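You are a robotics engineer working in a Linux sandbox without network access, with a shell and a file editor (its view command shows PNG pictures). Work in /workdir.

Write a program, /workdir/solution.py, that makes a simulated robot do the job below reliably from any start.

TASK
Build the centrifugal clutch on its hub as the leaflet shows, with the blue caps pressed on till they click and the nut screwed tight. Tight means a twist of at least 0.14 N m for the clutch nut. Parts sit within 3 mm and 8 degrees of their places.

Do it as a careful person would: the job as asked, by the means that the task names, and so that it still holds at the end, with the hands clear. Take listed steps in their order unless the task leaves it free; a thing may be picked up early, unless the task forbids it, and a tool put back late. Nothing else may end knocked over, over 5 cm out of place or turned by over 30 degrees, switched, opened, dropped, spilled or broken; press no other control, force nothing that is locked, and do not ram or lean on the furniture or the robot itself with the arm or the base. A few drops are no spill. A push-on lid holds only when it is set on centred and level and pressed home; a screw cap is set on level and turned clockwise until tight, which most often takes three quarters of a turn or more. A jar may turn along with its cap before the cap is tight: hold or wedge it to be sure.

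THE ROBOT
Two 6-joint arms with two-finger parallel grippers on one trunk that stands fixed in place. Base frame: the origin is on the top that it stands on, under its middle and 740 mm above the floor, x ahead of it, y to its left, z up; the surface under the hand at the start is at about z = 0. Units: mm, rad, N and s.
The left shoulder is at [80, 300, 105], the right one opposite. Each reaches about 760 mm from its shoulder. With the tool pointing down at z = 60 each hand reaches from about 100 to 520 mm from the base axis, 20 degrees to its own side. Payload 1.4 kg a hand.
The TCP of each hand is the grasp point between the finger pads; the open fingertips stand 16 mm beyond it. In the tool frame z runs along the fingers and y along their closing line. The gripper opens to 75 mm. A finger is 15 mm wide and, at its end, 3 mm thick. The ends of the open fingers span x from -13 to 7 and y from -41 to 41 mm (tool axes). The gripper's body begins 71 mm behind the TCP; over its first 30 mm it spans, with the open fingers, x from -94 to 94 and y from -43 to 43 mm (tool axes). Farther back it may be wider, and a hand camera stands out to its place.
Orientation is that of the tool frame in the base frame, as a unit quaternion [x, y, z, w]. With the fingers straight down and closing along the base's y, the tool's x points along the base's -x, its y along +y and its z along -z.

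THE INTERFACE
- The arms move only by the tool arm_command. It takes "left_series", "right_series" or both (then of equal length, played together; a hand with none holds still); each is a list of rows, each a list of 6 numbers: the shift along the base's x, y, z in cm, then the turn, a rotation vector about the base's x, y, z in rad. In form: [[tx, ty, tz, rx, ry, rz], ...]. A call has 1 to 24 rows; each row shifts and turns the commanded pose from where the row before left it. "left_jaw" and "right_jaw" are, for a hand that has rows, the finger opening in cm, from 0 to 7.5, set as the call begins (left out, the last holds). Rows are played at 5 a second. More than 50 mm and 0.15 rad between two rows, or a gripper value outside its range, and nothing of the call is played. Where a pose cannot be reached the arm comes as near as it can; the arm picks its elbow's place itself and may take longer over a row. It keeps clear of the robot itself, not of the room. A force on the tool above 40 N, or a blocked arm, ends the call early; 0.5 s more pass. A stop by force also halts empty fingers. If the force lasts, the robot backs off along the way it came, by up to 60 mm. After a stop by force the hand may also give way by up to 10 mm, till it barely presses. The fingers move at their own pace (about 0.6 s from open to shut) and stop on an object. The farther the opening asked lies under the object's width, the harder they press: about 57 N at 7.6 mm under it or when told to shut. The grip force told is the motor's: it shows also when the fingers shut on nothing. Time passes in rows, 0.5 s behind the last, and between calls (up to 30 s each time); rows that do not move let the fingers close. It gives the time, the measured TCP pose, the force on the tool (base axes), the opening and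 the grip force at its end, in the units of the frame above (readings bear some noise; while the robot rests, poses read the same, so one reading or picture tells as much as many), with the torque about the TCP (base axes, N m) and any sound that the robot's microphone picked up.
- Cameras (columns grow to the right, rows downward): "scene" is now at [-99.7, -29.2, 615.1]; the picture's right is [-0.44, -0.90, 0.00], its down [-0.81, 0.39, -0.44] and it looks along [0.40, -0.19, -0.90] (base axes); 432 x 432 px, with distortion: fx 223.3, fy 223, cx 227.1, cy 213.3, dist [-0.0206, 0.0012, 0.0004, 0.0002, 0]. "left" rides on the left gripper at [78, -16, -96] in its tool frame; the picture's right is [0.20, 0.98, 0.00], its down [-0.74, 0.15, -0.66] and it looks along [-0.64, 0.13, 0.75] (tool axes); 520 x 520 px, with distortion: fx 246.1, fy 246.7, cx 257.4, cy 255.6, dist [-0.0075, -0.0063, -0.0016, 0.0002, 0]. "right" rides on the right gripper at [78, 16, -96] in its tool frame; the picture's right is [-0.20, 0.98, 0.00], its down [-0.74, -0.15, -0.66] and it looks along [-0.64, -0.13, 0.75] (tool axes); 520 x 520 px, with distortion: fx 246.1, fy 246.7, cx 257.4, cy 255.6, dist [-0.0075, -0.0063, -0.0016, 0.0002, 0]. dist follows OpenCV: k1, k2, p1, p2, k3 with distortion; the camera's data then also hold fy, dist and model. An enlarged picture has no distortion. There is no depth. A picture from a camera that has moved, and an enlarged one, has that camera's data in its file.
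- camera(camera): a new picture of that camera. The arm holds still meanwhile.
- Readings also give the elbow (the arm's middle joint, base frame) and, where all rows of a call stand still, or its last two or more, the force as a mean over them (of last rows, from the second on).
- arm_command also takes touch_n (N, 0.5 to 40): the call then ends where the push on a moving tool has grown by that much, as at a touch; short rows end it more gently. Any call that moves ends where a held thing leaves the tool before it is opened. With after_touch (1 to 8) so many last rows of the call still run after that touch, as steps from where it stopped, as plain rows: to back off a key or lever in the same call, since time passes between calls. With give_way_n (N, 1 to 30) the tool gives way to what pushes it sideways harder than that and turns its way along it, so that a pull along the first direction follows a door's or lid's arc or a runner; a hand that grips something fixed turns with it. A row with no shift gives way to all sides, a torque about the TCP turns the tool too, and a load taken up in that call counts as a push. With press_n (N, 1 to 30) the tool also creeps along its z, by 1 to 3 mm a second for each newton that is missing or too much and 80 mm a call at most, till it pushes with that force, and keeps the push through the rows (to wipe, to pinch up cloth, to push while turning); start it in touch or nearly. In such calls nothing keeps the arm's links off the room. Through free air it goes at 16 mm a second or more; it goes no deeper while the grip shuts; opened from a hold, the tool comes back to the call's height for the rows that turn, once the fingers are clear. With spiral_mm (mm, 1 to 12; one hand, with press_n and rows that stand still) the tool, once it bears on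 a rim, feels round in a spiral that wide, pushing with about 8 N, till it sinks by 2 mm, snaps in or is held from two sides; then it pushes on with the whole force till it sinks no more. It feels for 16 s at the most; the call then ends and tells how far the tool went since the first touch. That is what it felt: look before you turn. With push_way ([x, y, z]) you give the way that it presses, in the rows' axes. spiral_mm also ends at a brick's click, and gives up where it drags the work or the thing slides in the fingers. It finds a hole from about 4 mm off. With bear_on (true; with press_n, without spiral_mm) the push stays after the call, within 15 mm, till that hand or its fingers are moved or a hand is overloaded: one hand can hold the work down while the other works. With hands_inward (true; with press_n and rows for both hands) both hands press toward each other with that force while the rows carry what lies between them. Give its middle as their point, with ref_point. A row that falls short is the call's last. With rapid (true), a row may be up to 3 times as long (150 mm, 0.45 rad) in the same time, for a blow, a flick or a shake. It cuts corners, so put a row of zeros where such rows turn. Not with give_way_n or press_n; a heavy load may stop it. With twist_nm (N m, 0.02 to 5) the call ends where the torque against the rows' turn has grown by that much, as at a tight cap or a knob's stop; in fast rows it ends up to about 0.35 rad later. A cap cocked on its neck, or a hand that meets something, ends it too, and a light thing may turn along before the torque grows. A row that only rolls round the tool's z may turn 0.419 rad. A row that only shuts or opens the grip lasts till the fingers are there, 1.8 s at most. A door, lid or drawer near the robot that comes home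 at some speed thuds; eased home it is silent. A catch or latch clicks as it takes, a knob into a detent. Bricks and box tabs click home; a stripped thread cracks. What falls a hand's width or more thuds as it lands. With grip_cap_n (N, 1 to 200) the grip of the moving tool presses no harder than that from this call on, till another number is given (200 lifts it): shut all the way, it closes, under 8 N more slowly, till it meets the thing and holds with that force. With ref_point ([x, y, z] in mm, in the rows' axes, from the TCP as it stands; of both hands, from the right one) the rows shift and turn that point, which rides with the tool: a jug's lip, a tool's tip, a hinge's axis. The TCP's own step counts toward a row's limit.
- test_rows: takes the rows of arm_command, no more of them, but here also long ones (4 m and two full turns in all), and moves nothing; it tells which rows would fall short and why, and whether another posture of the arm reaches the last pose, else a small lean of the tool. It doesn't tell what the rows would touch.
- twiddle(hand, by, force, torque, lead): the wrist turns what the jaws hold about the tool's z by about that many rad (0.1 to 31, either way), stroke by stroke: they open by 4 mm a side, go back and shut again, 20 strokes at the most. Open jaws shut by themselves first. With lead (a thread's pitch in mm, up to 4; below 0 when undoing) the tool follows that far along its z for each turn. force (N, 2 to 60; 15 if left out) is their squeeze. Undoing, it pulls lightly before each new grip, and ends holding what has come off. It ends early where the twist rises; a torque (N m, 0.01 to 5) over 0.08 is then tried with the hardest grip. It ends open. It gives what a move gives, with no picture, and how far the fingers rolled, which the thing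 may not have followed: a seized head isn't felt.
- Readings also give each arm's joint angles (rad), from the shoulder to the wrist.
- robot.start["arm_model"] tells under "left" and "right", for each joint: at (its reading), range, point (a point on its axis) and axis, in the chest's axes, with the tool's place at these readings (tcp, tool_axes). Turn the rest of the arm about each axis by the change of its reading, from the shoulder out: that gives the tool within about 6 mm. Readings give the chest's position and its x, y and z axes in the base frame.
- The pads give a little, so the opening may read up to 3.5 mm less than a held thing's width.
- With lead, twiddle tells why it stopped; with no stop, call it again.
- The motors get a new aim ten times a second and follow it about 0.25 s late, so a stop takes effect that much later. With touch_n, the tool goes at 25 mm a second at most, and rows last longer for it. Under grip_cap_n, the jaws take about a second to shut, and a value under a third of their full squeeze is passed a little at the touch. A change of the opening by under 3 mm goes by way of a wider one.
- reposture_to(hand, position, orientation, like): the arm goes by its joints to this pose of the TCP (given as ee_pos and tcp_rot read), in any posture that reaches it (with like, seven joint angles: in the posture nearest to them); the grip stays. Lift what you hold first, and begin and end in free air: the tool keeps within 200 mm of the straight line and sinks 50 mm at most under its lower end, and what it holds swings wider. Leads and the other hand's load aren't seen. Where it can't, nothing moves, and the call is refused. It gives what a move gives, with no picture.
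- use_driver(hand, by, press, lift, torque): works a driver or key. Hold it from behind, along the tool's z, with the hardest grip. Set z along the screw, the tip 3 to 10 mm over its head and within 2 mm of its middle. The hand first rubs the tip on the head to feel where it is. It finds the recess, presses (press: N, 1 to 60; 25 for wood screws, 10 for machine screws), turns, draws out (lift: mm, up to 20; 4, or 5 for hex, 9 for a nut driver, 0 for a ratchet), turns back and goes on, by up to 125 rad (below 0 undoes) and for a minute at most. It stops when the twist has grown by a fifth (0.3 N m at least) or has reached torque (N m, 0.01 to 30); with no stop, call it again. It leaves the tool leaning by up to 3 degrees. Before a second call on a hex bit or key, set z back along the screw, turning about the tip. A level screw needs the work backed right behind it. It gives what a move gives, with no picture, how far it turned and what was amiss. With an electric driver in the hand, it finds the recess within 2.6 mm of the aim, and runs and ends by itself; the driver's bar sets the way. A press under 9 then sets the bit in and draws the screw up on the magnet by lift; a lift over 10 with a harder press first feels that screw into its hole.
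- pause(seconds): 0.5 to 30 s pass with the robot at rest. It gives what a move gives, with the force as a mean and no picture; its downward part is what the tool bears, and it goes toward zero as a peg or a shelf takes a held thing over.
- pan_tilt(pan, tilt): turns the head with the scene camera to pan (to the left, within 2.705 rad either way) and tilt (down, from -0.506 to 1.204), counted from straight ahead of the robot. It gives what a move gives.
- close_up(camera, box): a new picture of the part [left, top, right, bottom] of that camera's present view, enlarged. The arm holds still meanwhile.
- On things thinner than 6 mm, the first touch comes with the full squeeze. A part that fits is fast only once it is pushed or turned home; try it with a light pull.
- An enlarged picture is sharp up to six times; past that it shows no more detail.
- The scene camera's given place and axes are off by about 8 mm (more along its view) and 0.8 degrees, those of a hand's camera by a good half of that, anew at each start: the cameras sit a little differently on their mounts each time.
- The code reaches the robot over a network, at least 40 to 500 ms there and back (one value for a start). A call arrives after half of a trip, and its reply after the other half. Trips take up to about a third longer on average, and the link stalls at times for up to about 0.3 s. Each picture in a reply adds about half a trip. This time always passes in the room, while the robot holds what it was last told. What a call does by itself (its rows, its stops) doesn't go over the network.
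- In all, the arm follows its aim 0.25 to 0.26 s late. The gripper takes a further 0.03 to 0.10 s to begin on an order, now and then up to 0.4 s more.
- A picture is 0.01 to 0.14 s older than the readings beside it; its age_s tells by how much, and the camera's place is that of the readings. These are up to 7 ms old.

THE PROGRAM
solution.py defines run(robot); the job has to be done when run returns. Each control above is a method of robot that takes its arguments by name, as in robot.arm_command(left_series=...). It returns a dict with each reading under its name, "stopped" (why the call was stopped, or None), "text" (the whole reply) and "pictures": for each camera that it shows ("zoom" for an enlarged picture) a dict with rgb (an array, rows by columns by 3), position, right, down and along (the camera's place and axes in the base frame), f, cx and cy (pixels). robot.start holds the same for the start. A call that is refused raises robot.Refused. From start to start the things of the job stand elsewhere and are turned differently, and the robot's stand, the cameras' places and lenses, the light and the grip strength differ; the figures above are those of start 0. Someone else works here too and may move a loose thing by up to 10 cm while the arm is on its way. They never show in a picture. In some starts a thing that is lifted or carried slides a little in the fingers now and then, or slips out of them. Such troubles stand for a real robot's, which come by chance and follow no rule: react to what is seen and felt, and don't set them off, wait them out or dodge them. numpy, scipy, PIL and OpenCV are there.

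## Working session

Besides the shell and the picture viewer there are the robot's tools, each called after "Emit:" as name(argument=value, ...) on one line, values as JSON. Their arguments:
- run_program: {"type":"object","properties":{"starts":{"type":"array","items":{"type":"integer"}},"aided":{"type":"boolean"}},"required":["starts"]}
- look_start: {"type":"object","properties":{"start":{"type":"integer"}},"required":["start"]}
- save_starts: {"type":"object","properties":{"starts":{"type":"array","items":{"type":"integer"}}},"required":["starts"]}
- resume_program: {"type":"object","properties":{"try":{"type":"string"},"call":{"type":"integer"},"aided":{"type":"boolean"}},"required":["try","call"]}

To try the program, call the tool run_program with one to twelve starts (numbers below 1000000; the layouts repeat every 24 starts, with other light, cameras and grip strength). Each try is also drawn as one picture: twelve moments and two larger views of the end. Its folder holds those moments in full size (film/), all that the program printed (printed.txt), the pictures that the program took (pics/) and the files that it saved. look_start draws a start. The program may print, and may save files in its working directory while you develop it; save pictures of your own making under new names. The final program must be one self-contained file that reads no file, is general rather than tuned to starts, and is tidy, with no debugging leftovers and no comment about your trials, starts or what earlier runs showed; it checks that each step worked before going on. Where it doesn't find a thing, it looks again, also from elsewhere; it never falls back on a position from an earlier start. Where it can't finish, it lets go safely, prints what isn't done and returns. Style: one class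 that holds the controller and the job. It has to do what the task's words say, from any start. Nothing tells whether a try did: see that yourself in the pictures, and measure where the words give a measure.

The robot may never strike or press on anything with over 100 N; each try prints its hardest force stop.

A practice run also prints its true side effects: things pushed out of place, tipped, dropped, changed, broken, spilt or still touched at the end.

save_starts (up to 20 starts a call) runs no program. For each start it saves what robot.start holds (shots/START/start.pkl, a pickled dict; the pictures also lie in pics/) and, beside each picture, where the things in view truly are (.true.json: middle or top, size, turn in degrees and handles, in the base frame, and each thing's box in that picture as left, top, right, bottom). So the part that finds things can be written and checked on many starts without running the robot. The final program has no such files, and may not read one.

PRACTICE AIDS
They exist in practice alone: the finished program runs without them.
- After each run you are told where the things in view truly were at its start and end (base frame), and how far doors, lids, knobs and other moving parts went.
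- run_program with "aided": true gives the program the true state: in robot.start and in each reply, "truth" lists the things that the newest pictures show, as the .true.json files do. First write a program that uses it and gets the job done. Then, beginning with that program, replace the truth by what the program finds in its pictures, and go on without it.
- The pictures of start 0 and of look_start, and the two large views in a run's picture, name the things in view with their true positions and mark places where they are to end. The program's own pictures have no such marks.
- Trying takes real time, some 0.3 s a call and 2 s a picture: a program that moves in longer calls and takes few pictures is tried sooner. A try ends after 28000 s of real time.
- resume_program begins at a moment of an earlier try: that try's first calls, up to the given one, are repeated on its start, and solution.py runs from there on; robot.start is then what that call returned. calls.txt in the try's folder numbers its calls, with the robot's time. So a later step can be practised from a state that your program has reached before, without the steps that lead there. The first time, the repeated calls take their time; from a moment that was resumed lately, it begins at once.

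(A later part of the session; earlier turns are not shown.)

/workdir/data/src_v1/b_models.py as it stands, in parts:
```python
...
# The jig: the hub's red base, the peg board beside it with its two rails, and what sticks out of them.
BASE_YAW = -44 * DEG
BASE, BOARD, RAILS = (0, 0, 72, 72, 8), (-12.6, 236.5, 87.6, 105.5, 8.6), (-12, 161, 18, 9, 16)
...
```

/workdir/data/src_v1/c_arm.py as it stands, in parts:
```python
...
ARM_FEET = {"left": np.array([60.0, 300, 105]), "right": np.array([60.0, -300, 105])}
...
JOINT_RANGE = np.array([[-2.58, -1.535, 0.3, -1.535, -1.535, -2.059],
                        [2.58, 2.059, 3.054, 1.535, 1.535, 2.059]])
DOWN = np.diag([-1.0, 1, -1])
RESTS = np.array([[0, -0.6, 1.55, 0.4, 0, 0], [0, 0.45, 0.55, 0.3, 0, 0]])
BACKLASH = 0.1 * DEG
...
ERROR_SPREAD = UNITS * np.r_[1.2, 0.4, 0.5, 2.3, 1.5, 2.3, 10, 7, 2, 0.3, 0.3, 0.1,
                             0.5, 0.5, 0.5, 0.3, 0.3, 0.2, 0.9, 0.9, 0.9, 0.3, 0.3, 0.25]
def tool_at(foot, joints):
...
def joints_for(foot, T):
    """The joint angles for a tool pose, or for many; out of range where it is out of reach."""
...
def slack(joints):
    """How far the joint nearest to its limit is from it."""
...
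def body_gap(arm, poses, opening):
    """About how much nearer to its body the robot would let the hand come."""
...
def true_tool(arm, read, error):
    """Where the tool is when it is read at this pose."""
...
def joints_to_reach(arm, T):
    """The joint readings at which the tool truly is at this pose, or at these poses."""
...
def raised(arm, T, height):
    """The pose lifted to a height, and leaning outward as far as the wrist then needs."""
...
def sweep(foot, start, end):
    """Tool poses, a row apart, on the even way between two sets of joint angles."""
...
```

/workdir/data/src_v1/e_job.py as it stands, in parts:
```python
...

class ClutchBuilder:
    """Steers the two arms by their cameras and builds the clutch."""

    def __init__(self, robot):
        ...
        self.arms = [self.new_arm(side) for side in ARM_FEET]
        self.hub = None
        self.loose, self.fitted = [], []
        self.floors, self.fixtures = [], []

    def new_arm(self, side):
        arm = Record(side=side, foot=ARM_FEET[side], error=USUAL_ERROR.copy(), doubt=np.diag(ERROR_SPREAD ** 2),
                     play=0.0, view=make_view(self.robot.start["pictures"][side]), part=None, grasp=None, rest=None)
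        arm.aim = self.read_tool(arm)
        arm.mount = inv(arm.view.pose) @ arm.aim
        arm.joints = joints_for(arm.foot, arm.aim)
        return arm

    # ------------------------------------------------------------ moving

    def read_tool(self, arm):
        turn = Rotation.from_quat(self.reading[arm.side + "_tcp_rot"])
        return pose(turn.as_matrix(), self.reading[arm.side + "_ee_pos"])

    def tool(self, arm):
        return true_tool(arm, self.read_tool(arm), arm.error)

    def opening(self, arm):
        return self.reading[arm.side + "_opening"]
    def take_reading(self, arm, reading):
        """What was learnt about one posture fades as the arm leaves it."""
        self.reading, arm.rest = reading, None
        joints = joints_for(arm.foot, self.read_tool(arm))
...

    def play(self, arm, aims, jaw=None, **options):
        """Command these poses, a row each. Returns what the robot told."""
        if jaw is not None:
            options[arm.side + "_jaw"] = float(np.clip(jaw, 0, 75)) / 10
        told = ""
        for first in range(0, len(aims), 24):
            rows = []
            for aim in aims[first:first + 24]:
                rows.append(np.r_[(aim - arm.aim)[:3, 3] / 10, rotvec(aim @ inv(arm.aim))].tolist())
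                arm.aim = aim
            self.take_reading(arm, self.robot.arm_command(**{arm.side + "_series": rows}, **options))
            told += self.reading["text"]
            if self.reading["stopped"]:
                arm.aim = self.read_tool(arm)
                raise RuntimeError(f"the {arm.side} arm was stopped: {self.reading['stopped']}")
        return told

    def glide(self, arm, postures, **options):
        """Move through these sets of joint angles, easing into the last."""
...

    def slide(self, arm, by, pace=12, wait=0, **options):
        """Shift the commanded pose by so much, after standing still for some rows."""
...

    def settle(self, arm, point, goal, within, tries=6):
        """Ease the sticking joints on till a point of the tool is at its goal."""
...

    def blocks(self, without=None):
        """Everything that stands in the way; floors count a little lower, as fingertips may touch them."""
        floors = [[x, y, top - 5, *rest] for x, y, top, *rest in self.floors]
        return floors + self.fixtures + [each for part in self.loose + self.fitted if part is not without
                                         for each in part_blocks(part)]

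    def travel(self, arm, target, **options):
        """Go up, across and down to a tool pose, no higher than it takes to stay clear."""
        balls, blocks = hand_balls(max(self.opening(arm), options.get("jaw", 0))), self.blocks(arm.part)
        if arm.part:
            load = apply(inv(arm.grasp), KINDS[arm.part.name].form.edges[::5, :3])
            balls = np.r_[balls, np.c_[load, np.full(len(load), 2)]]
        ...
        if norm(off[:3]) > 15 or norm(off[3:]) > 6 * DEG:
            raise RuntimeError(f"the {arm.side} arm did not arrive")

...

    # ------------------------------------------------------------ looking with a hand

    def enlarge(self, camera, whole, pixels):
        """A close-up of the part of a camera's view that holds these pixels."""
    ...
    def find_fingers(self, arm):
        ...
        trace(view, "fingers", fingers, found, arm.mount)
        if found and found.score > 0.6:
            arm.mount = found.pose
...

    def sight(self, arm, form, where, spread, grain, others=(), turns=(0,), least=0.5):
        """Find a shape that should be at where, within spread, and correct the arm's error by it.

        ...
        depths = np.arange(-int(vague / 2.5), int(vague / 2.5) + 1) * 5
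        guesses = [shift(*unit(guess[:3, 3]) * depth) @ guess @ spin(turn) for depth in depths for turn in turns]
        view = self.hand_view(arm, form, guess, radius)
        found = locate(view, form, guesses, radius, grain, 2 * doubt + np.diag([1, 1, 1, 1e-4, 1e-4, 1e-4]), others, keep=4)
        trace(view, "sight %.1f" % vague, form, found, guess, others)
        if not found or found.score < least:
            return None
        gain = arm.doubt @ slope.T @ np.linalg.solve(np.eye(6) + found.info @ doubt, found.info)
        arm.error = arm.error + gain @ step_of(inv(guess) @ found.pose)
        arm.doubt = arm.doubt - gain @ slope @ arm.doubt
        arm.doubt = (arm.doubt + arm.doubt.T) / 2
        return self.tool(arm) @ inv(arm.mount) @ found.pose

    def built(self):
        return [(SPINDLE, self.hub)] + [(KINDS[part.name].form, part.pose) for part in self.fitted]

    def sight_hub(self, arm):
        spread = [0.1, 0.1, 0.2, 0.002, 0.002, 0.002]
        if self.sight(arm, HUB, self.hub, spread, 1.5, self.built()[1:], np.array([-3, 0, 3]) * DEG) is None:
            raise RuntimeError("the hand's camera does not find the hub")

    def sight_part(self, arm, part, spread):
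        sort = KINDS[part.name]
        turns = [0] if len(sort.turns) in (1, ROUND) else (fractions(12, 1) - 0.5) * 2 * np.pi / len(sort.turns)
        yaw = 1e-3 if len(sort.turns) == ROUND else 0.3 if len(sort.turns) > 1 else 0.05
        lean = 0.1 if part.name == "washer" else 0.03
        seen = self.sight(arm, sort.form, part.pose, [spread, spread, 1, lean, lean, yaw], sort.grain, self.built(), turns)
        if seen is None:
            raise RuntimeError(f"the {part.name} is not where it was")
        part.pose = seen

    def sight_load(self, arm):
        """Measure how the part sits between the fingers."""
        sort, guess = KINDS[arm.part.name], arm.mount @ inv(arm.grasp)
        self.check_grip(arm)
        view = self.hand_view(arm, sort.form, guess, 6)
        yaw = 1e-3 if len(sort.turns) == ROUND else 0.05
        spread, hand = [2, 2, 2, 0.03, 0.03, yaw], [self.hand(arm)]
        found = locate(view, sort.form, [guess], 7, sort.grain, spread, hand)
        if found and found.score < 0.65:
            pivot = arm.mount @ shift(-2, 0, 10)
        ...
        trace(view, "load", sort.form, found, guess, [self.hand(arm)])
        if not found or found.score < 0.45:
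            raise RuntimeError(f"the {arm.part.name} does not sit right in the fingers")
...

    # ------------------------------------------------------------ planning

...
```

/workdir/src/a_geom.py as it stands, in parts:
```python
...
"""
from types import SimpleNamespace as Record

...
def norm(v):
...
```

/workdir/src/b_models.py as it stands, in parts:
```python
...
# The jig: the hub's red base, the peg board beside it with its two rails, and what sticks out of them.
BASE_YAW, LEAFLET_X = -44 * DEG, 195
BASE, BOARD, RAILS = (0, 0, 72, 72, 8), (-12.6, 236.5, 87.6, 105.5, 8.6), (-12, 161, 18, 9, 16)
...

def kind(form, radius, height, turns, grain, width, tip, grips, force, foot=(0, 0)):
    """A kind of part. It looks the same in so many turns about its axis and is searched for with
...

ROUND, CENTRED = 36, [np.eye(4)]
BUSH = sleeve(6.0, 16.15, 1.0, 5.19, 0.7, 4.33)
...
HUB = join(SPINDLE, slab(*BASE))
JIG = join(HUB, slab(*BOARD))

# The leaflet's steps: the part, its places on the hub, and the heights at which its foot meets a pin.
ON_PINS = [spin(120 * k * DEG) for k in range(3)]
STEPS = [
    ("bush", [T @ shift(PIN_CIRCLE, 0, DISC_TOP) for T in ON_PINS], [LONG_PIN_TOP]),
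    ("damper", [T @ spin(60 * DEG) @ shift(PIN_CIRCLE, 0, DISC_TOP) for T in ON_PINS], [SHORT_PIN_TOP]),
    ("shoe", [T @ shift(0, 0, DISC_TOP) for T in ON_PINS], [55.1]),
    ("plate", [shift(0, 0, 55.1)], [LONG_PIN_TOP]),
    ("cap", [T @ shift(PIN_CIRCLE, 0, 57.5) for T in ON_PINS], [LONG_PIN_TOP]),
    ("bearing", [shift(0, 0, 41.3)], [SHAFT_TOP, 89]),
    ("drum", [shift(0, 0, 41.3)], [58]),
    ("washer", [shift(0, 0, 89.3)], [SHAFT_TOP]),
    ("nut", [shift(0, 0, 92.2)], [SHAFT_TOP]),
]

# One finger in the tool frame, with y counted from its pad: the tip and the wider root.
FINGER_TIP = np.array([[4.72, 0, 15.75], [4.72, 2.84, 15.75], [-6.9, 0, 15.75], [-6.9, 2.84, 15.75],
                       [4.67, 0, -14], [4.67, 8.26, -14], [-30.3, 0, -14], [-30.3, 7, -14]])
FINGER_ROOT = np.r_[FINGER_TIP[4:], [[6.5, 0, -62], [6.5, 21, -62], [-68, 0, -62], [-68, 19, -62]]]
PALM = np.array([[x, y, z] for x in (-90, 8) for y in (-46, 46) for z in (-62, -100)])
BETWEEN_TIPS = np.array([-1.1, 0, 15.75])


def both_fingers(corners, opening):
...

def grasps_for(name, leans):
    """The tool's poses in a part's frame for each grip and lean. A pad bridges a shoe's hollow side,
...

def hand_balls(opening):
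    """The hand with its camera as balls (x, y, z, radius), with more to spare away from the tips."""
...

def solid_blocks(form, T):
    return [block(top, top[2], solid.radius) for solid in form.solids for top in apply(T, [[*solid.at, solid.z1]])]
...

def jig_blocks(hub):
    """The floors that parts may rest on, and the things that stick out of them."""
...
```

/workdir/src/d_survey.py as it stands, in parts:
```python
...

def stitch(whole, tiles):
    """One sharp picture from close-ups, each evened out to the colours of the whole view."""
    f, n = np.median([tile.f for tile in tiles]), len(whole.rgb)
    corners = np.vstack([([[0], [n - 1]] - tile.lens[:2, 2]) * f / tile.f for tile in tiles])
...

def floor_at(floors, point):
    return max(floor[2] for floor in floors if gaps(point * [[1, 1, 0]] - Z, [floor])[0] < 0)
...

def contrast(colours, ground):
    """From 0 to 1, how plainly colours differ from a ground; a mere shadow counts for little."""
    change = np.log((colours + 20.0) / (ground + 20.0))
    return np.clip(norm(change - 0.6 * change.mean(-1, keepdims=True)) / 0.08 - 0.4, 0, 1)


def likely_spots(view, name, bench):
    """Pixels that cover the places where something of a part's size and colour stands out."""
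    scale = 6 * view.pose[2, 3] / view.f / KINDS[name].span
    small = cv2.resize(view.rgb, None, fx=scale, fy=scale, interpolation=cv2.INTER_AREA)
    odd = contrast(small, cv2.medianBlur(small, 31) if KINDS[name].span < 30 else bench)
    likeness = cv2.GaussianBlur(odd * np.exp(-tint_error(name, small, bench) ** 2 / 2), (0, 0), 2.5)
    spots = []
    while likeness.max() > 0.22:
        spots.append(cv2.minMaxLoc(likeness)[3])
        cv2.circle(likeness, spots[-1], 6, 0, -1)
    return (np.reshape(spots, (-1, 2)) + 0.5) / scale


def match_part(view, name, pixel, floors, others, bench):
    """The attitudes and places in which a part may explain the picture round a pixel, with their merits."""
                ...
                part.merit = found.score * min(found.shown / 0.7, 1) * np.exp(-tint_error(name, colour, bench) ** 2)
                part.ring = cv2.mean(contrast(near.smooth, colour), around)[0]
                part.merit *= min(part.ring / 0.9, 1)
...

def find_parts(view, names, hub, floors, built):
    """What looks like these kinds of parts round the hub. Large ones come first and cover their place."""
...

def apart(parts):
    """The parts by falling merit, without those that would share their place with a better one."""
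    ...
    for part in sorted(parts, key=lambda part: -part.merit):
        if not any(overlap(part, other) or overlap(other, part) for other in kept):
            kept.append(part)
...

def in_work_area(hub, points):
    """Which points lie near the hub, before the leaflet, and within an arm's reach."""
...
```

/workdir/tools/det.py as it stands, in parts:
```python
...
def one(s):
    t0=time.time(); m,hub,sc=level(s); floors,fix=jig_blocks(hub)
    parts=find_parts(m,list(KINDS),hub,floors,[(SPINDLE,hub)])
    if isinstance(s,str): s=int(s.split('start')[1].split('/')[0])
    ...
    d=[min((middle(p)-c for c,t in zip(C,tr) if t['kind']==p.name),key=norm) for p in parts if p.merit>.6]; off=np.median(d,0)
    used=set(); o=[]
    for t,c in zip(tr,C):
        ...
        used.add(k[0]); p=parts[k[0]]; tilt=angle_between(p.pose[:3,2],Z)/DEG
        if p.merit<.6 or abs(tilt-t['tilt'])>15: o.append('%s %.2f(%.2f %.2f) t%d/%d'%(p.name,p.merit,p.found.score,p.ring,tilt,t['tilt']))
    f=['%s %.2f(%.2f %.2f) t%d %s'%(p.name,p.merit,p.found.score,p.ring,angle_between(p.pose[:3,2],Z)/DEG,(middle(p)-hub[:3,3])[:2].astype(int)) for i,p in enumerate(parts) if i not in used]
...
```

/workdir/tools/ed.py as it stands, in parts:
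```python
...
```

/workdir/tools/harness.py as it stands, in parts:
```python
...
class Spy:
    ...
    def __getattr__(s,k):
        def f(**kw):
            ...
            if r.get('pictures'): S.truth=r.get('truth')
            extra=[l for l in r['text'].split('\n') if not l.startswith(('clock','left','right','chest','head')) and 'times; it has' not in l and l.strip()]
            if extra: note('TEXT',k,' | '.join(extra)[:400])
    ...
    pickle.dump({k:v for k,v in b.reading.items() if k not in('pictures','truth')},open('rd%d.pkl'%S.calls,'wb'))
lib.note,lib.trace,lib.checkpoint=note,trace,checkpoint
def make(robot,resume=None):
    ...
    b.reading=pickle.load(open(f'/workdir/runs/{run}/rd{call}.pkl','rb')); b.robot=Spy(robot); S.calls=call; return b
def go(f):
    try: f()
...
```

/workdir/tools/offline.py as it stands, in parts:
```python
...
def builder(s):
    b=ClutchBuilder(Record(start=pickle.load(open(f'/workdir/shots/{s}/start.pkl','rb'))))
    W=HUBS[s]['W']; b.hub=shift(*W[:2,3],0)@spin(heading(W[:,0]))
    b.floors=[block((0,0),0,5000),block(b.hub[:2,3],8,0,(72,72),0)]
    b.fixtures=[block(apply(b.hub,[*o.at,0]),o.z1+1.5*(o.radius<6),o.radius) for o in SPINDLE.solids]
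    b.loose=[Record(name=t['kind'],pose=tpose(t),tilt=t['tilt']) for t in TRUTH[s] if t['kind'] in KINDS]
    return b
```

View /workdir/view/m.png

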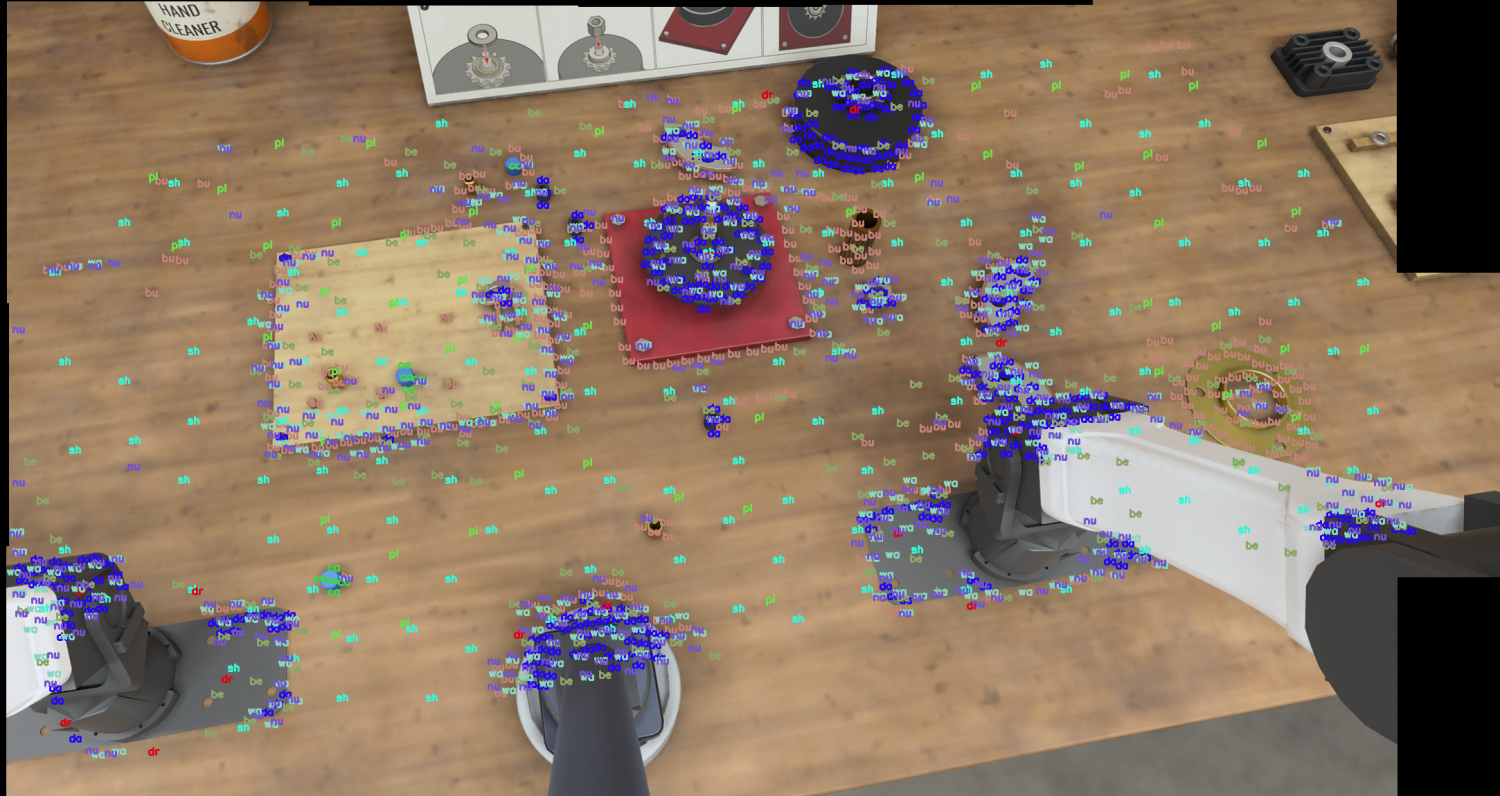

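```bash
cd /workdir && python3 - <<'EOF'
import sys; sys.path.insert(0,'tools')
from ed import edit
edit('src/d_survey.py',
('def likely_spots','def match_part'),'''def likely_spots(view, name, bench):
    """The pixels where something of a part's size and colour stands out, the plainest first."""
    scale = 6 * view.pose[2, 3] / view.f / KINDS[name].span
    small = cv2.resize(view.rgb, None, fx=scale, fy=scale, interpolation=cv2.INTER_AREA)
    likeness = contrast(small, cv2.medianBlur(small, 31), 0.15) * np.exp(-tint_error(name, small, bench) ** 2)
    blobs = cv2.GaussianBlur(likeness, (0, 0), 2.5) - 0.8 * cv2.GaussianBlur(likeness, (0, 0), 6)
    for _ in range(300):
        spot = cv2.minMaxLoc(blobs)[3]
        cv2.circle(blobs, spot, 6, -1, -1)
        yield (np.array(spot) + 0.5) / scale


''',
'def contrast(colours, ground):','def contrast(colours, ground, plain):','/ 0.08 - 0.4','/ plain - 0.4','contrast(near.smooth, colour)','contrast(near.smooth, colour, 0.08)',
('def find_parts','def apart'),'''def find_parts(view, wanted, hub, floors, built):
    """What looks like the wanted parts round the hub. Large ones come first and cover their place."""
    bench = np.median(view.rgb[view.masked == 0][::50], 0)
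    others = [(form, inv(view.pose) @ T) for form, T in built]
    parts = []
    for name in sorted(wanted, key=lambda name: -KINDS[name].span):
        spots = (pixel for pixel in likely_spots(view, name, bench)
                 if in_picture(view, pixel) and in_work_area(hub, on_plane(view, pixel, 10))[0])
        for rank, pixel in enumerate(islice(spots, 40)):
            for part in apart(match_part(view, name, pixel, floors, others, bench)):
                part.rank = rank
                parts.append(part)
                if part.merit > SURE:
                    view.masked |= silhouette(view, part)
            if sum(part.name == name and part.merit > SURE for part in parts) >= wanted[name]:
                break
    return apart(parts)


''',
'''        if not any(overlap''','''        if part.merit > LIKELY and not any(overlap''',
'''

def stitch''','''LIKELY, SURE = 0.38, 0.66


def stitch''')
edit('src/a_geom.py','from types import','from itertools import islice\nfrom types import')
edit('tools/det.py','list(KINDS)','{n:len(s) for n,s,_ in STEPS}',"if p.merit<.6 or","if p.rank>9: o.append('%s#%d'%(p.name,p.rank))\n        if p.merit<.62 or",'f[:2]','f[:1]')
EOF
time timeout 500 python3 tools/det.py
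```

```text
1 11s shoe#15, shoe#22, drum 0.56(0.56 0.99) t0/0, washer#16, bush#22  FALSE: damper 0.46(0.46 1.00) t90 [45 75]
0 20s shoe#20, shoe#23, shoe#10, -plate129,-520, washer#13, washer 0.61(0.61 1.00) t25/27, nut#28  FALSE: nut 0.47(0.48 0.92) t89 [-289   86]
2 15s shoe#16, shoe#30, -plate174,-496, bearing#11, -drum359,-447, nut#10  FALSE: bush 0.46(0.52 0.83) t90 [ -61 -388]
3 15s shoe#17, shoe#10, -washer333,348, -cap430,354, -nut486,437, -damper139,530, -damper123,383  FALSE: nut 0.61(0.61 1.00) t90 [ 14 180]
5 14s shoe#18, bush 0.62(0.62 1.00) t0/0, drum 0.43(0.43 0.99) t0/0, -cap360,353  FALSE: bearing 0.62(0.66 0.99) t89 [  41 -521]
6 11s shoe#22, -drum390,-397, nut#10  FALSE: nut 0.42(0.59 0.67) t90 [-95 137]
8 10s shoe#10, shoe#13, washer#13, nut#25, bush#23  FALSE: nut 0.47(0.47 0.98) t89 [-220  351]
7 16s shoe#25, shoe#11, drum 0.47(0.56 0.77) t0/0, plate 0.61(0.76 0.83) t0/0, bush 0.61(0.61 1.00) t90/90  FALSE: bush 0.42(0.43 0.92) t90 [-133 -346]
9 11s shoe#22, shoe#15, damper 0.60(0.60 1.00) t90/90  FALSE: damper 0.52(0.56 0.84) t90 [  79 -428]
10 17s shoe#20, -shoe421,-345, drum 0.61(0.63 0.87) t0/0, washer#10, nut#14, bush#24  FALSE: nut 0.54(0.63 0.89) t89 [-304   89]
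11 13s -bush396,385, shoe#19, -bush453,372, shoe#12, bearing#11, -drum502,-233, washer#12, nut#15  FALSE: bearing 0.49(0.49 0.96) t89 [ 30 356]
12 17s shoe#22, -shoe501,-181, bearing#10, drum 0.49(0.49 1.00) t0/0, washer#14, nut#12  FALSE: nut 0.57(0.57 0.90) t89 [ 174 -264]
13 18s -shoe434,-103, shoe#15, -drum434,-425, washer#15, nut#21, bush#31  FALSE: nut 0.48(0.48 0.97) t89 [148  -9]
14 22s shoe#25, -bearing449,204, -nut379,395, -cap139,391, -bush323,716, -damper215,689, -bush119,581  FALSE: bush 0.73(0.76 0.90) t89 [ 204 -110]
15 16s shoe#20, shoe#30, drum 0.61(0.61 0.96) t0/0, washer#13, -cap397,356, nut#14  FALSE: damper 0.57(0.57 0.94) t89 [-241 -343]
16 15s shoe#31, bearing#13, -drum453,-476, bush#20, bush#17  FALSE: bearing 0.41(0.68 0.54) t90 [ 52 154]
17 20s -shoe195,-457, plate#21, bearing#11, drum 0.53(0.53 1.00) t0/0, washer#15, nut#24  FALSE: nut 0.55(0.55 0.94) t89 [-286   87]
18 10s -bush209,578, -cap449,442, -cap504,440  FALSE: 
20 11s shoe#29, -drum419,-356, nut#13  FALSE: nut 0.40(0.40 0.98) t89 [-134  471]
19 16s -shoe416,-323, bush#35, bush 0.62(0.62 1.00) t89/0, drum 0.46(0.63 1.00) t0/0, bush 0.59(0.59 1.00) t0/0, damper#15, damper#17  FALSE: washer 0.51(0.51 0.99) t22 [ 100 -265]
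22 10s shoe#19, shoe#10, bearing#10, -drum447,-447, washer#10  FALSE: bearing 0.42(0.71 0.53) t90 [-94 153]
21 12s shoe#19, -plate125,-454, drum 0.51(0.51 0.97) t0/0, nut#15  FALSE: nut 0.55(0.55 0.93) t89 [-287   86]
46 13s bush#24, shoe#15, -plate287,-564, bearing#11  FALSE: bush 0.60(0.60 0.92) t90 [ -10 -434]
23 19s shoe#12, shoe#17, shoe#38, shoe 0.45(0.51 1.00) t0/0, -plate132,-459, drum#12, drum 0.53(0.57 0.84) t0/0, nut#19, bush#16  FALSE: nut 0.54(0.54 0.89) t89 [-289   85]
47 10s shoe#11, shoe#12, shoe#16, -plate132,-459  FALSE: bearing 0.42(0.42 0.99) t0 [-46 373]
27 14s shoe#18, shoe#14, washer#16, nut#24, -damper123,383  FALSE: nut 0.54(0.58 0.95) t90 [-303 -129]
24 17s shoe#20, shoe#17, washer#21, nut#16  FALSE: nut 0.53(0.56 0.88) t89 [-305   85]
real	3m22.962s
user	6m31.613s
sys	0m0.621s
```

```bash
cd /workdir && python3 - <<'EOF'
import sys; sys.path.insert(0,'tools')
from offline import *
import collections
O=collections.defaultdict(list); P=[]
for s in range(24):
    W=HUBS[s]['W']@spin(-HUBS[s]['phase']); B=shift(*W[:2,3],0)@spin(heading(W[:,0]))
    if s==4: continue
    for t in TRUTH[s]:
        p=apply(inv(B),t['centre'])
        if t['kind'] in KINDS: P.append((*p,KINDS[t['kind']].span))
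        else: O[t['name']].append((*p,*t['size'],t['yaw']-heading(B[:,0])/DEG))
for k,v in O.items(): v=np.array(v); print(k,len(v),v.min(0).round(),v.max(0).round()[[0,1,6]])
P=np.array(P); print(P.min(0),P.max(0)); print(P[np.argsort(-P[:,0])[:14]].round())
print([ (t['name'],t['centre'],t['yaw']) for t in TRUTH[4]], HUBS[4]['W'])
EOF
```

```text
[-292.44 -438.53    5.      8.31] [223.95 448.73  33.    60.37]
[[ 224. -325.   24.   60.]
 [ 210. -299.   24.   60.]
 [ 206.  244.    5.    8.]
 [ 195.  291.    5.    8.]
 [ 192. -252.    8.   41.]
 [ 191. -300.   24.   60.]
 [ 182.  124.    7.    8.]
 [ 182.  268.    8.   13.]
 [ 179.  291.    5.    8.]
 [ 179. -107.   24.   27.]
 [ 178.  163.    5.    8.]
 [ 177.   88.    5.    8.]
 [ 176.  313.    5.    8.]
 [ 172.  201.    7.    8.]]
[('bronze pivot bush', [244.0, -540.0, 8.0], 84.0), ('rubber damper', [533.0, -561.0, 16.0], 14.0), ('clutch shoe', [412.0, -479.0, 8.0], -98.0), ('rubber damper', [330.0, -599.0, 7.0], -86.0), ('clutch shoe', [527.0, -364.0, 8.0], 177.0), ('bronze pivot bush', [453.0, -560.0, 17.0], 60.0), ('rubber damper', [257.0, -418.0, 15.0], 164.0), ('clutch shoe', [311.0, -233.0, 8.0], -28.0), ('side plate', [341.0, -41.0, 6.0], -81.0), ('needle bearing', [631.0, -353.0, 24.0], -59.0), ('sprocket drum', [-46.0, -181.0, 24.0], -67.0), ('thrust washer', [500.0, -506.0, 11.0], 107.0), ('blue retaining cap', [261.0, -498.0, 5.0], 52.0), ('blue retaining cap', [143.0, -465.0, 5.0], 27.0), ('blue retaining cap', [177.0, -399.0, 5.0], -47.0), ('bronze pivot bush', [406.0, -334.0, 8.0], -38.0)] [[   0.88   -0.47   -0.    339.13]
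 [   0.47    0.88   -0.   -419.71]
 [   0.      0.      1.     -6.13]
 [   0.      0.      0.      1.  ]]
```

```bash
cd /workdir && python3 - <<'EOF'
import sys,json; sys.path.insert(0,'tools')
from offline import *
import collections
O=collections.defaultdict(dict); names={t['name'] for t in TRUTH[0]}
for s in range(24):
    W=HUBS[s]['W']@spin(-HUBS[s]['phase']); B=shift(*W[:2,3],0)@spin(heading(W[:,0]))
    for f in glob.glob(f'shots/{s}/**/*.true.json',recursive=True):
        J=json.load(open(f))
        for t in (J if isinstance(J,list) else J.get('things',[])):
            if t['name'] not in names: O[t['name']][s]=(*apply(inv(B),t['centre']),*t['size'],wrap(t['yaw']*DEG-heading(B[:,0]))/DEG,*t['centre'][:2])
for k,v in O.items():
    a=np.array([x for s,x in v.items() if s!=4] or [v[4]]); print(k,len(a),a.min(0).round(),a.max(0).round()[[0,1,6,7,8]], np.round(v[4][:2]) if 4 in v else '')
print(np.round([HUBS[s]['W'][:2,3] for s in range(24)]).astype(int).tolist())
EOF
```

```text
hand cleaner tin 16 [ 342.  392.   50.   96.   96.  100. -101.  615.  270.] [371. 418. -99. 665. 370.] 
clutch leaflet 19 [ 274.  -51.  133.  420.  193.  265.  -93.  562. -137.] [322.  86. -87. 629. 320.] [ -12. -322.]
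rusty recoil spring 12 [245. 642.   7.  52.  52.  13. -91. 520. 520.] [265. 668. -89. 570. 620.] 
scrap tray 10 [-155.  638.   14.  120.  150.   28.  -91.  120.  515.] [-135.  651.  -89.  170.  565.] 
gasket set carton 14 [ 345. -508.   55.  170.   80.  110.  -95.  625. -630.] [ 378. -484.  -93.  675. -430.] 
cylinder head 12 [ 131. -634.   12.   78.   58.   24.  -90.  395. -705.] [ 147. -604.  -89.  445. -305.] 
thick head washer 4 [  32. -702.   19.   15.   15.    3.  -90.  295. -543.] [  56. -611.  -89.  345. -389.] 
copper head gasket 2 [ -41. -640.   18.   78.   58.    1.  -90.  258. -560.] [ -41. -612.  -89.  258. -460.] 
finned cylinder 1 [ 132. -734.   28.   93.   58.   56.  -89.  395. -422.] [ 132. -734.  -89.  395. -422.] 
[[313, -137], [317, 73], [267, -83], [304, 170], [339, -420], [295, -24], [308, -133], [307, -73], [324, -78], [303, 80], [311, -137], [295, 69], [310, 71], [315, -75], [272, 313], [307, -27], [316, -147], [320, -135], [306, 151], [313, -43], [316, -33], [322, -123], [311, -125], [306, -129]]
```

```bash
cd /workdir && python3 - <<'EOF'
import sys; sys.path.insert(0,'tools')
from det import *
C=np.array([[135,-210,265],[0,-210,2],[0,210,2],[135,210,265]]); F=join(*[line(a,b,4) for a,b in zip(C,C[1:])]); ims=[]
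for s in [0,1,2,3,7,12,14,18,22]+glob.glob('runs/031*/mos.pkl'):
    m,hub,sc=level(s); G=inv(m.pose)@hub@spin(BASE_YAW)@shift(205,15,0)
    r=locate(m,F,[G@shift(x,y,0)@spin(a*DEG) for x in (-20,0,20) for y in (-60,-30,0,30,60) for a in (-2,0,2)],18,2,[9,9,.5,.003,.05,.03])
    print(s,'%.2f'%r.score,step_of(inv(G)@r.pose)/UNITS[6:12]); ims.append(draw(m,[(F,r.pose)])[:260,300:1700])
mont(ims[-6:],2,900)
EOF
```

```text
0 0.88 [ 21.65 -13.22  -0.93   0.02   1.31  -0.04]
1 0.90 [ 20.55 -16.06   1.08  -0.01   0.99   0.05]
2 0.87 [  3.03 -68.5    1.87  -0.03  -1.51  -1.48]
3 0.91 [11.34 -1.6   4.62  0.01  0.81  0.79]
7 0.90 [ 5.96 -5.44  2.86  0.01 -1.56  2.35]
12 0.94 [ 4.53 45.3   2.86  0.03 -1.86 -0.1 ]
14 0.63 [ 23.29 -14.95  -1.92   0.04   3.16   0.14]
18 0.83 [14.71  0.71 -2.72 -0.01  0.34  0.49]
22 1.00 [12.11 24.78  6.12  0.02  2.66  0.07]
runs/031_start46/mos.pkl 0.99 [12.34 24.49  5.42 -0.    1.52  0.06]
runs/031_start47/mos.pkl 0.97 [ 9.53 -5.57 -4.82  0.08  3.94 -0.74]
runs/031_start27/mos.pkl 0.94 [17.83 -2.23 -0.88 -0.02  0.4   0.75]
runs/031_start24/mos.pkl 0.92 [ 20.   -13.32   1.09   0.01   0.75  -0.  ]
```

View /workdir/view/m.png

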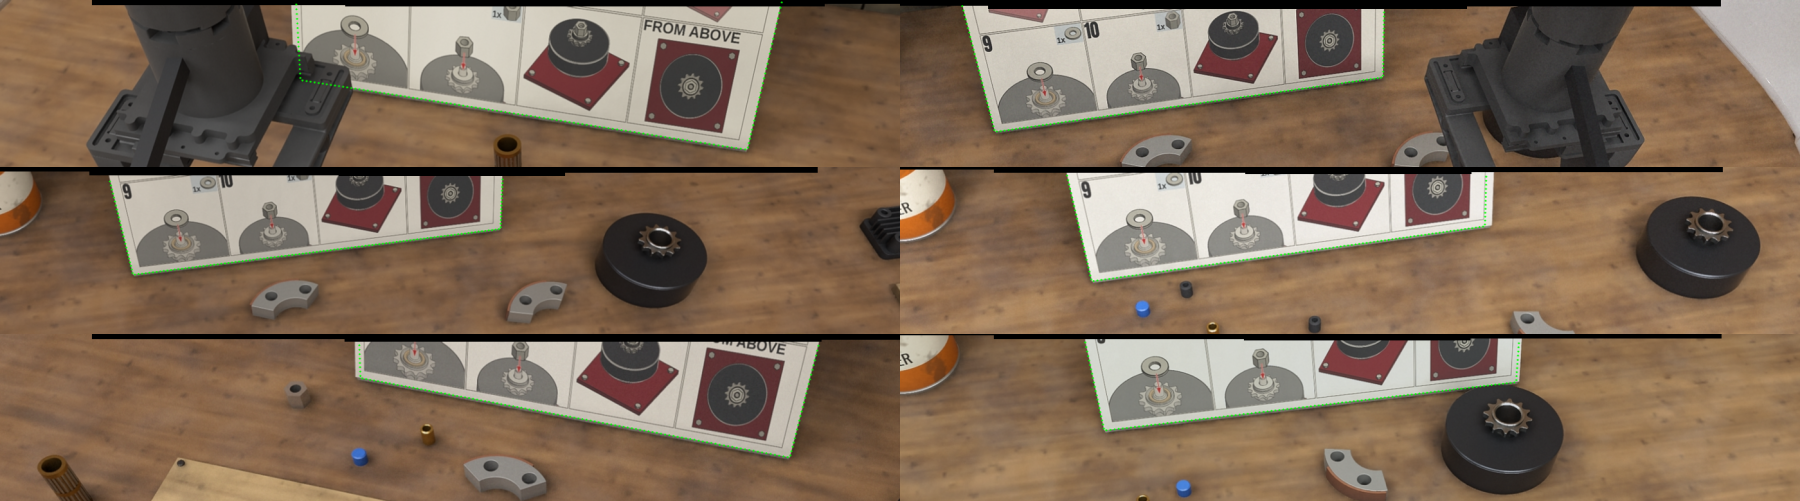

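```bash
cd /workdir && grep -h "TEXT" runs/0[12]*/trace.txt | cut -d' ' -f3- | sed 's/[0-9.]\+/N/g' | sort | uniq -c | sort -rn | head -20 | cut -c1-330
```

```text
      5 arm_command heard: snap
      3 arm_command heard: pop
      2 twiddle fingers rolled: N | strokes: N | stopped: the jaws are shut, and hold nothing
      1 twiddle fingers rolled: N | strokes: N | stopped: the grip shut on nothing
      1 twiddle fingers rolled: N | strokes: N
      1 arm_command stopped in row N (right hand): the torque grew by the amount asked; the commanded pose is now the measured one
      1 arm_command stopped in row N (right hand): the held thing left the tool; the commanded pose is now the measured one
```

```bash
cd /workdir && python3 - <<'EOF'
import sys; sys.path.insert(0,'tools')
from ed import edit
edit('src/b_models.py',
'BASE_YAW, LEAFLET_X = -44 * DEG, 195','BASE_YAW = -44 * DEG',
('def kind(','ROUND, CENTRED'),'''def turns_of(count):
    return np.array([spin(2 * np.pi * k / count) for k in range(count)])


def kind(form, radius, height, turns, grain, width, tip, grips, force, foot=(0, 0)):
    """A kind of part. It looks the same in so many turns about its axis and is searched for with
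    that grain. The fingers close on that width with that force, their tips so high above its
    foot; each grip gives the place between them and the direction of the hand's camera."""
    centre = np.r_[foot, height / 2]
    return Record(form=form, radius=radius, height=height, turns=turns_of(turns), grain=grain, width=width,
                  force=force, foot=np.r_[foot, 0], middle=centre, span=norm(form.edges[:, :3] - centre).max(),
                  grips=[shift(0, 0, tip) @ grip for grip in grips])


''',
('JIG = join(HUB','# One finger'),'''JIG = join(HUB, slab(*BOARD))
LEAFLET = join(line([140, -210, 265], [0, -210, 3], 4), line([0, -210, 3], [0, 210, 3], 4),
               line([0, 210, 3], [140, 210, 265], 4))

# The leaflet's steps: each part's seats on the hub, the heights at which its foot meets a pin or
# a shoulder on the way down, and how far above its seat the fingers have to stop.
ON_PINS = turns_of(3)
STEPS = {name: Record(seats=seats, entries=entries, short=short) for name, seats, entries, short in [
    ("bush", ON_PINS @ shift(PIN_CIRCLE, 0, DISC_TOP), [LONG_PIN_TOP], 0),
    ("damper", ON_PINS @ spin(60 * DEG) @ shift(PIN_CIRCLE, 0, DISC_TOP), [SHORT_PIN_TOP], 0),
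    ("shoe", ON_PINS @ shift(0, 0, DISC_TOP), [55.1], 5),
    ("plate", [shift(0, 0, 55.1)], [LONG_PIN_TOP], 0),
    ("cap", ON_PINS @ shift(PIN_CIRCLE, 0, 57.5), [LONG_PIN_TOP], 3),
    ("bearing", [shift(0, 0, 41.3)], [SHAFT_TOP, 89], 0),
    ("drum", [shift(0, 0, 41.3)], [58], 0),
    ("washer", [shift(0, 0, 89.3)], [SHAFT_TOP], 4),
    ("nut", [shift(0, 0, 92.4)], [SHAFT_TOP], 9),
]}
PITCH = 1.5

''',
('def grasps_for','def hand_balls'),'''def leaning(lean, place=(0, 0, 0)):
    """The tool's pose with its fingertips at a place, pointing down but for a lean about their closing line."""
    return pose(rot(Y * lean) @ rot(X * np.pi), place) @ shift(*-BETWEEN_TIPS)


def upright_grasps(name):
    """The tool's poses in a standing part's frame, and what speaks against each. A pad bridges
    a shoe's hollow side, so there the middle between its slanting edges has to lie on the grip."""
    sort = KINDS[name]
    leans = np.array([0] if name == "nut" else [-24, -16, -8, 0, 8, 16, 24, 32]) * DEG
    grasps = [grip @ leaning(lean, X * (3.4 - 9.7 * lean) * (name == "shoe")) for grip in sort.grips for lean in leans]
    return Record(taking=np.array(grasps), putting=np.array(grasps), turns=sort.turns,
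                  costs=np.tile(3 * leans ** 2, len(sort.grips)))


def righting_grasps(part):
    """The same for a tipped part. The hand takes it leaning one way and sets it down leaning the
    other, near enough to upright for it to fall on its foot; one on its head comes to lie."""
    sort = KINDS[part.name]
    tall = sort.height > 30
    at = sort.middle + 14 * tall * Z
    tipped = 180 if part.pose[2, 2] < -0.7 else 90
    pairs = np.array([(tipped - first, second) for first in (20, 28, 36) for second in np.array([28, 36]) + 10 * tall])
    pairs = np.r_[pairs, -pairs] * DEG
    taking, putting = (np.array([leaning(lean, at) @ shift(0, 0, 2.5) for lean in leans]) for leans in pairs.T)
    turns = turns_of(ROUND)
    if part.name != "cap":
        turns = np.r_[turns, pose(rot(X * np.pi), Z * sort.height) @ turns]
    left = np.abs(pairs[:, 0] - pairs[:, 1])
    return Record(taking=taking, putting=putting, costs=6 * (left - left.min()),
                  turns=turns[np.abs((part.pose @ turns)[:, 2, 1]) < 0.1])


''',
'''def jig_blocks(hub):''','''def scenery_blocks(leaflet):
    """The leaning leaflet as a flight of steps, and the feet of the robot's mast and arms."""
    steps = [block(apply(leaflet, [150 + x, 0, 0]), 1.9 * x + 38, 0, (150, 210), heading(leaflet[:, 0]))
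             for x in range(0, 140, 20)]
    feet = [each for foot in ARM_FEET.values() for each in (block(foot, 4, 0, (38, 102)), block(foot, 140, 40))]
    return steps + feet + [block((-5, 0), 15, 62)]


def jig_blocks(hub):''')
edit('src/c_arm.py',
'RESTS = np.array([[0, -0.6, 1.55, 0.4, 0, 0], [0, 0.45, 0.55, 0.3, 0, 0]])','REST = np.array([0, -0.6, 1.55, 0.4, 0, 0])',
'DOWN = np.diag([-1.0, 1, -1])\n','')
edit('src/d_survey.py',
'''    scale = 6 * view.pose[2, 3] / view.f / KINDS[name].span
''','''    sort = KINDS[name]
    scale = 4 * view.pose[2, 3] / view.f / max(sort.radius, sort.span / 2)
''',
'cv2.medianBlur(small, 31), 0.15)','cv2.medianBlur(small, 31), 0.12)',
('def find_parts','    others = [(form'),'''def find_parts(view, wanted, area, floors, built):
    """What looks like the wanted parts in an area. Large ones come first and cover their place."""
    pixels = project(view, apply(inv(view.pose), area))
    bench = np.median(sample(view.smooth, pixels[None, in_picture(view, pixels)])[0], 0)
''',
'in_work_area(hub, on_plane(view, pixel, 10))[0])','norm(area - on_plane(view, pixel, 0)).min() < 15)',
'islice(spots, 40)','islice(spots, 60)',
('def in_work_area',None),'''def work_area(hub, scenery):
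    """Points, 20 mm apart, of the free bench round the hub that an arm can reach."""
    points = apply(hub @ spin(BASE_YAW), np.mgrid[-330:290:20, -540:541:20, 0:1].reshape(3, -1).T)
    stretch = np.min([norm(points[:, :2] - foot[:2]) for foot in ARM_FEET.values()], 0)
    return points[(norm(points - hub[:3, 3]) < 540) & (stretch < 600) & (gaps(points, scenery) > 5)]
''',
'''def floor_at(''','''def find_leaflet(view, hub):
    """The pose of the leaflet's lower edge. It stands behind the hub."""
    behind = hub @ spin(BASE_YAW) @ shift(205, 0, 0)
    guesses = [inv(view.pose) @ behind @ shift(x, y, 0) @ spin(turn * DEG)
               for x in (-25, 0, 25) for y in range(-90, 91, 30) for turn in (-2, 0, 2)]
    found = locate(view, LEAFLET, guesses, 18, 2, [9, 9, 0.5, 0.003, 0.003, 0.03])
    return on_bench(view.pose @ found.pose) if found.score > 0.55 else behind


def on_bench(T):
    return shift(*T[:2, 3], 0) @ spin(heading(T[:, 0]))


def floor_at(''')
edit('src/e_job.py',
('        self.hub = None\n','    def new_arm'),'''        self.hub = self.head = self.area = None
        self.floors, self.fixtures = [], []
        self.loose, self.fitted = [], []
        self.mishaps, self.mirages = [], []
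        self.heard = ""
        self.unsure = False
        self.relays = 0

''',
'part=None, grasp=None, rest=None)','''part=None, grasp=None,
                     resting=False, knows_hub=False)''',
'self.reading, arm.rest = reading, None','''self.reading, arm.resting = reading, False
        self.heard += "".join(line for line in reading["text"].splitlines() if "heard" in line)''',
('    def play(','    def glide('),'''    def play(self, arm, aims, jaw=None, **options):
        """Command these poses, a row each. Returns False if the twist asked for ended it early."""
        if jaw is not None:
            options[arm.side + "_jaw"] = float(np.clip(jaw, 0, 75)) / 10
        for first in range(0, len(aims), 24):
            way = [arm.aim, *aims[first:first + 24]]
            rows = [np.r_[(b - a)[:3, 3] / 10, rotvec(b @ inv(a))].tolist() for a, b in zip(way, way[1:])]
            self.take_reading(arm, self.robot.arm_command(**{arm.side + "_series": rows}, **options))
            arm.aim, stopped = way[-1], self.reading["stopped"]
            if stopped:
                arm.aim = self.read_tool(arm)
                if "twist_nm" in options and "torque" in stopped:
                    return False
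                raise RuntimeError(f"the {arm.side} arm was stopped: {stopped}")
        return True

''',
('    def slide(','    def settle('),'''    def slide(self, arm, by, pace):
        """Shift the commanded pose by so much, no farther than pace in a row."""
        shares = np.r_[np.linspace(0, 1, int(norm(by) / pace) + 2)[1:], 1]
        self.play(arm, [shift(*by * share) @ arm.aim for share in shares])

''',
('    def blocks(','        if arm.part:\n            load ='),'''    def blocks(self, without=None):
        """Everything that stands on the floors."""
        parts = [part for part in self.loose + self.fitted if part is not without]
        return self.fixtures + [each for part in parts for each in part_blocks(part)]

    def travel(self, arm, target, **options):
        """Go up, across and down to a tool pose, no higher than it takes to stay clear."""
        balls, blocks = hand_balls(self.opening(arm)), self.floors + self.blocks(arm.part)
''',
('            raise RuntimeError(f"the {arm.side} arm did not arrive")','    # ------------------------------------------------------------ looking with a hand'),
'''            arm.aim = self.read_tool(arm)
            raise RuntimeError(f"the {arm.side} arm did not arrive")

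    def rise(self, arm, *heights):
        T = self.tool(arm)
        self.glide(arm, [joints_to_reach(arm, raised(arm, T, T[2, 3] + height)) for height in heights])

    def rest(self, but=None):
        """Lift the arms out of each other's way and out of the head's view."""
        for arm in self.arms:
            if arm is not but and not arm.resting:
                self.travel(arm, true_tool(arm, tool_at(arm.foot, REST), arm.error))
                arm.resting = True

''',
('        if found and found.score > 0.6:','    def sight('),'''        if found.score > 0.5:
            arm.mount = found.pose

''',
('        guesses = [shift(*unit(guess[:3, 3]) * depth)','        gain = arm.doubt'),'''        guesses = [shift(*unit(guess[:3, 3]) * depth) @ guess @ spin(turn) for depth in depths for turn in turns]
        view = self.hand_view(arm, form, guess, radius)
        leeway = 2 * doubt + np.diag([1, 1, 1, 1e-4, 1e-4, 1e-4])
        found = locate(view, form, guesses, radius, grain, leeway, others, keep=4)
        if len(turns) > 3:
            found = best(fit(view, form, found.pose @ spin(turn), leeway, 2 * grain * view.f / guess[2, 3], others) for turn in turns)
            period = len(turns) * (turns[1] - turns[0])
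            found.pose = found.pose @ spin(-period * np.round(rotvec(inv(guess) @ found.pose)[2] / period))
            found = fit(view, form, found.pose, leeway, 3, others)
        trace(view, "sight %.1f" % vague, form, found, guess, others)
        if found.score < least:
            return None
''',
('    def sight_hub(','    def sight_load('),'''    def sight_hub(self, arm):
        spread = [0.1, 0.1, 0.2, 0.002, 0.002, 0.002]
        turns = [0] if arm.knows_hub else np.array([-3, 0, 3]) * DEG
        if self.sight(arm, HUB, self.hub, spread, 1.5, self.built()[1:], turns, 0.45) is None:
            arm.doubt, arm.knows_hub = np.diag(ERROR_SPREAD ** 2), False
            raise RuntimeError(f"the {arm.side} hand does not find the hub")
        arm.knows_hub = True

    def sight_part(self, arm, part, spread, any_turn=False):
        """Measure the pose of a part that should be within spread of where it was. Returns whether it is seen."""
        sort, folds = KINDS[part.name], len(KINDS[part.name].turns)
        any_turn = any_turn and 1 < folds < ROUND and upright(part)
        turns = (fractions(60 // folds | 1, 1) - 0.5) * 2 * np.pi / folds if any_turn else [0]
        yaw = 0.3 if any_turn else 1e-3 if folds == ROUND else 0.05
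        lean = 0.03 if upright(part) and part.name != "washer" else 0.1
        seen = self.sight(arm, sort.form, part.pose, [*[spread] * 3, lean, lean, yaw], sort.grain, self.built(part), turns)
        if seen is not None:
            part.pose = seen
        return seen is not None

''',
'''    def built(self):
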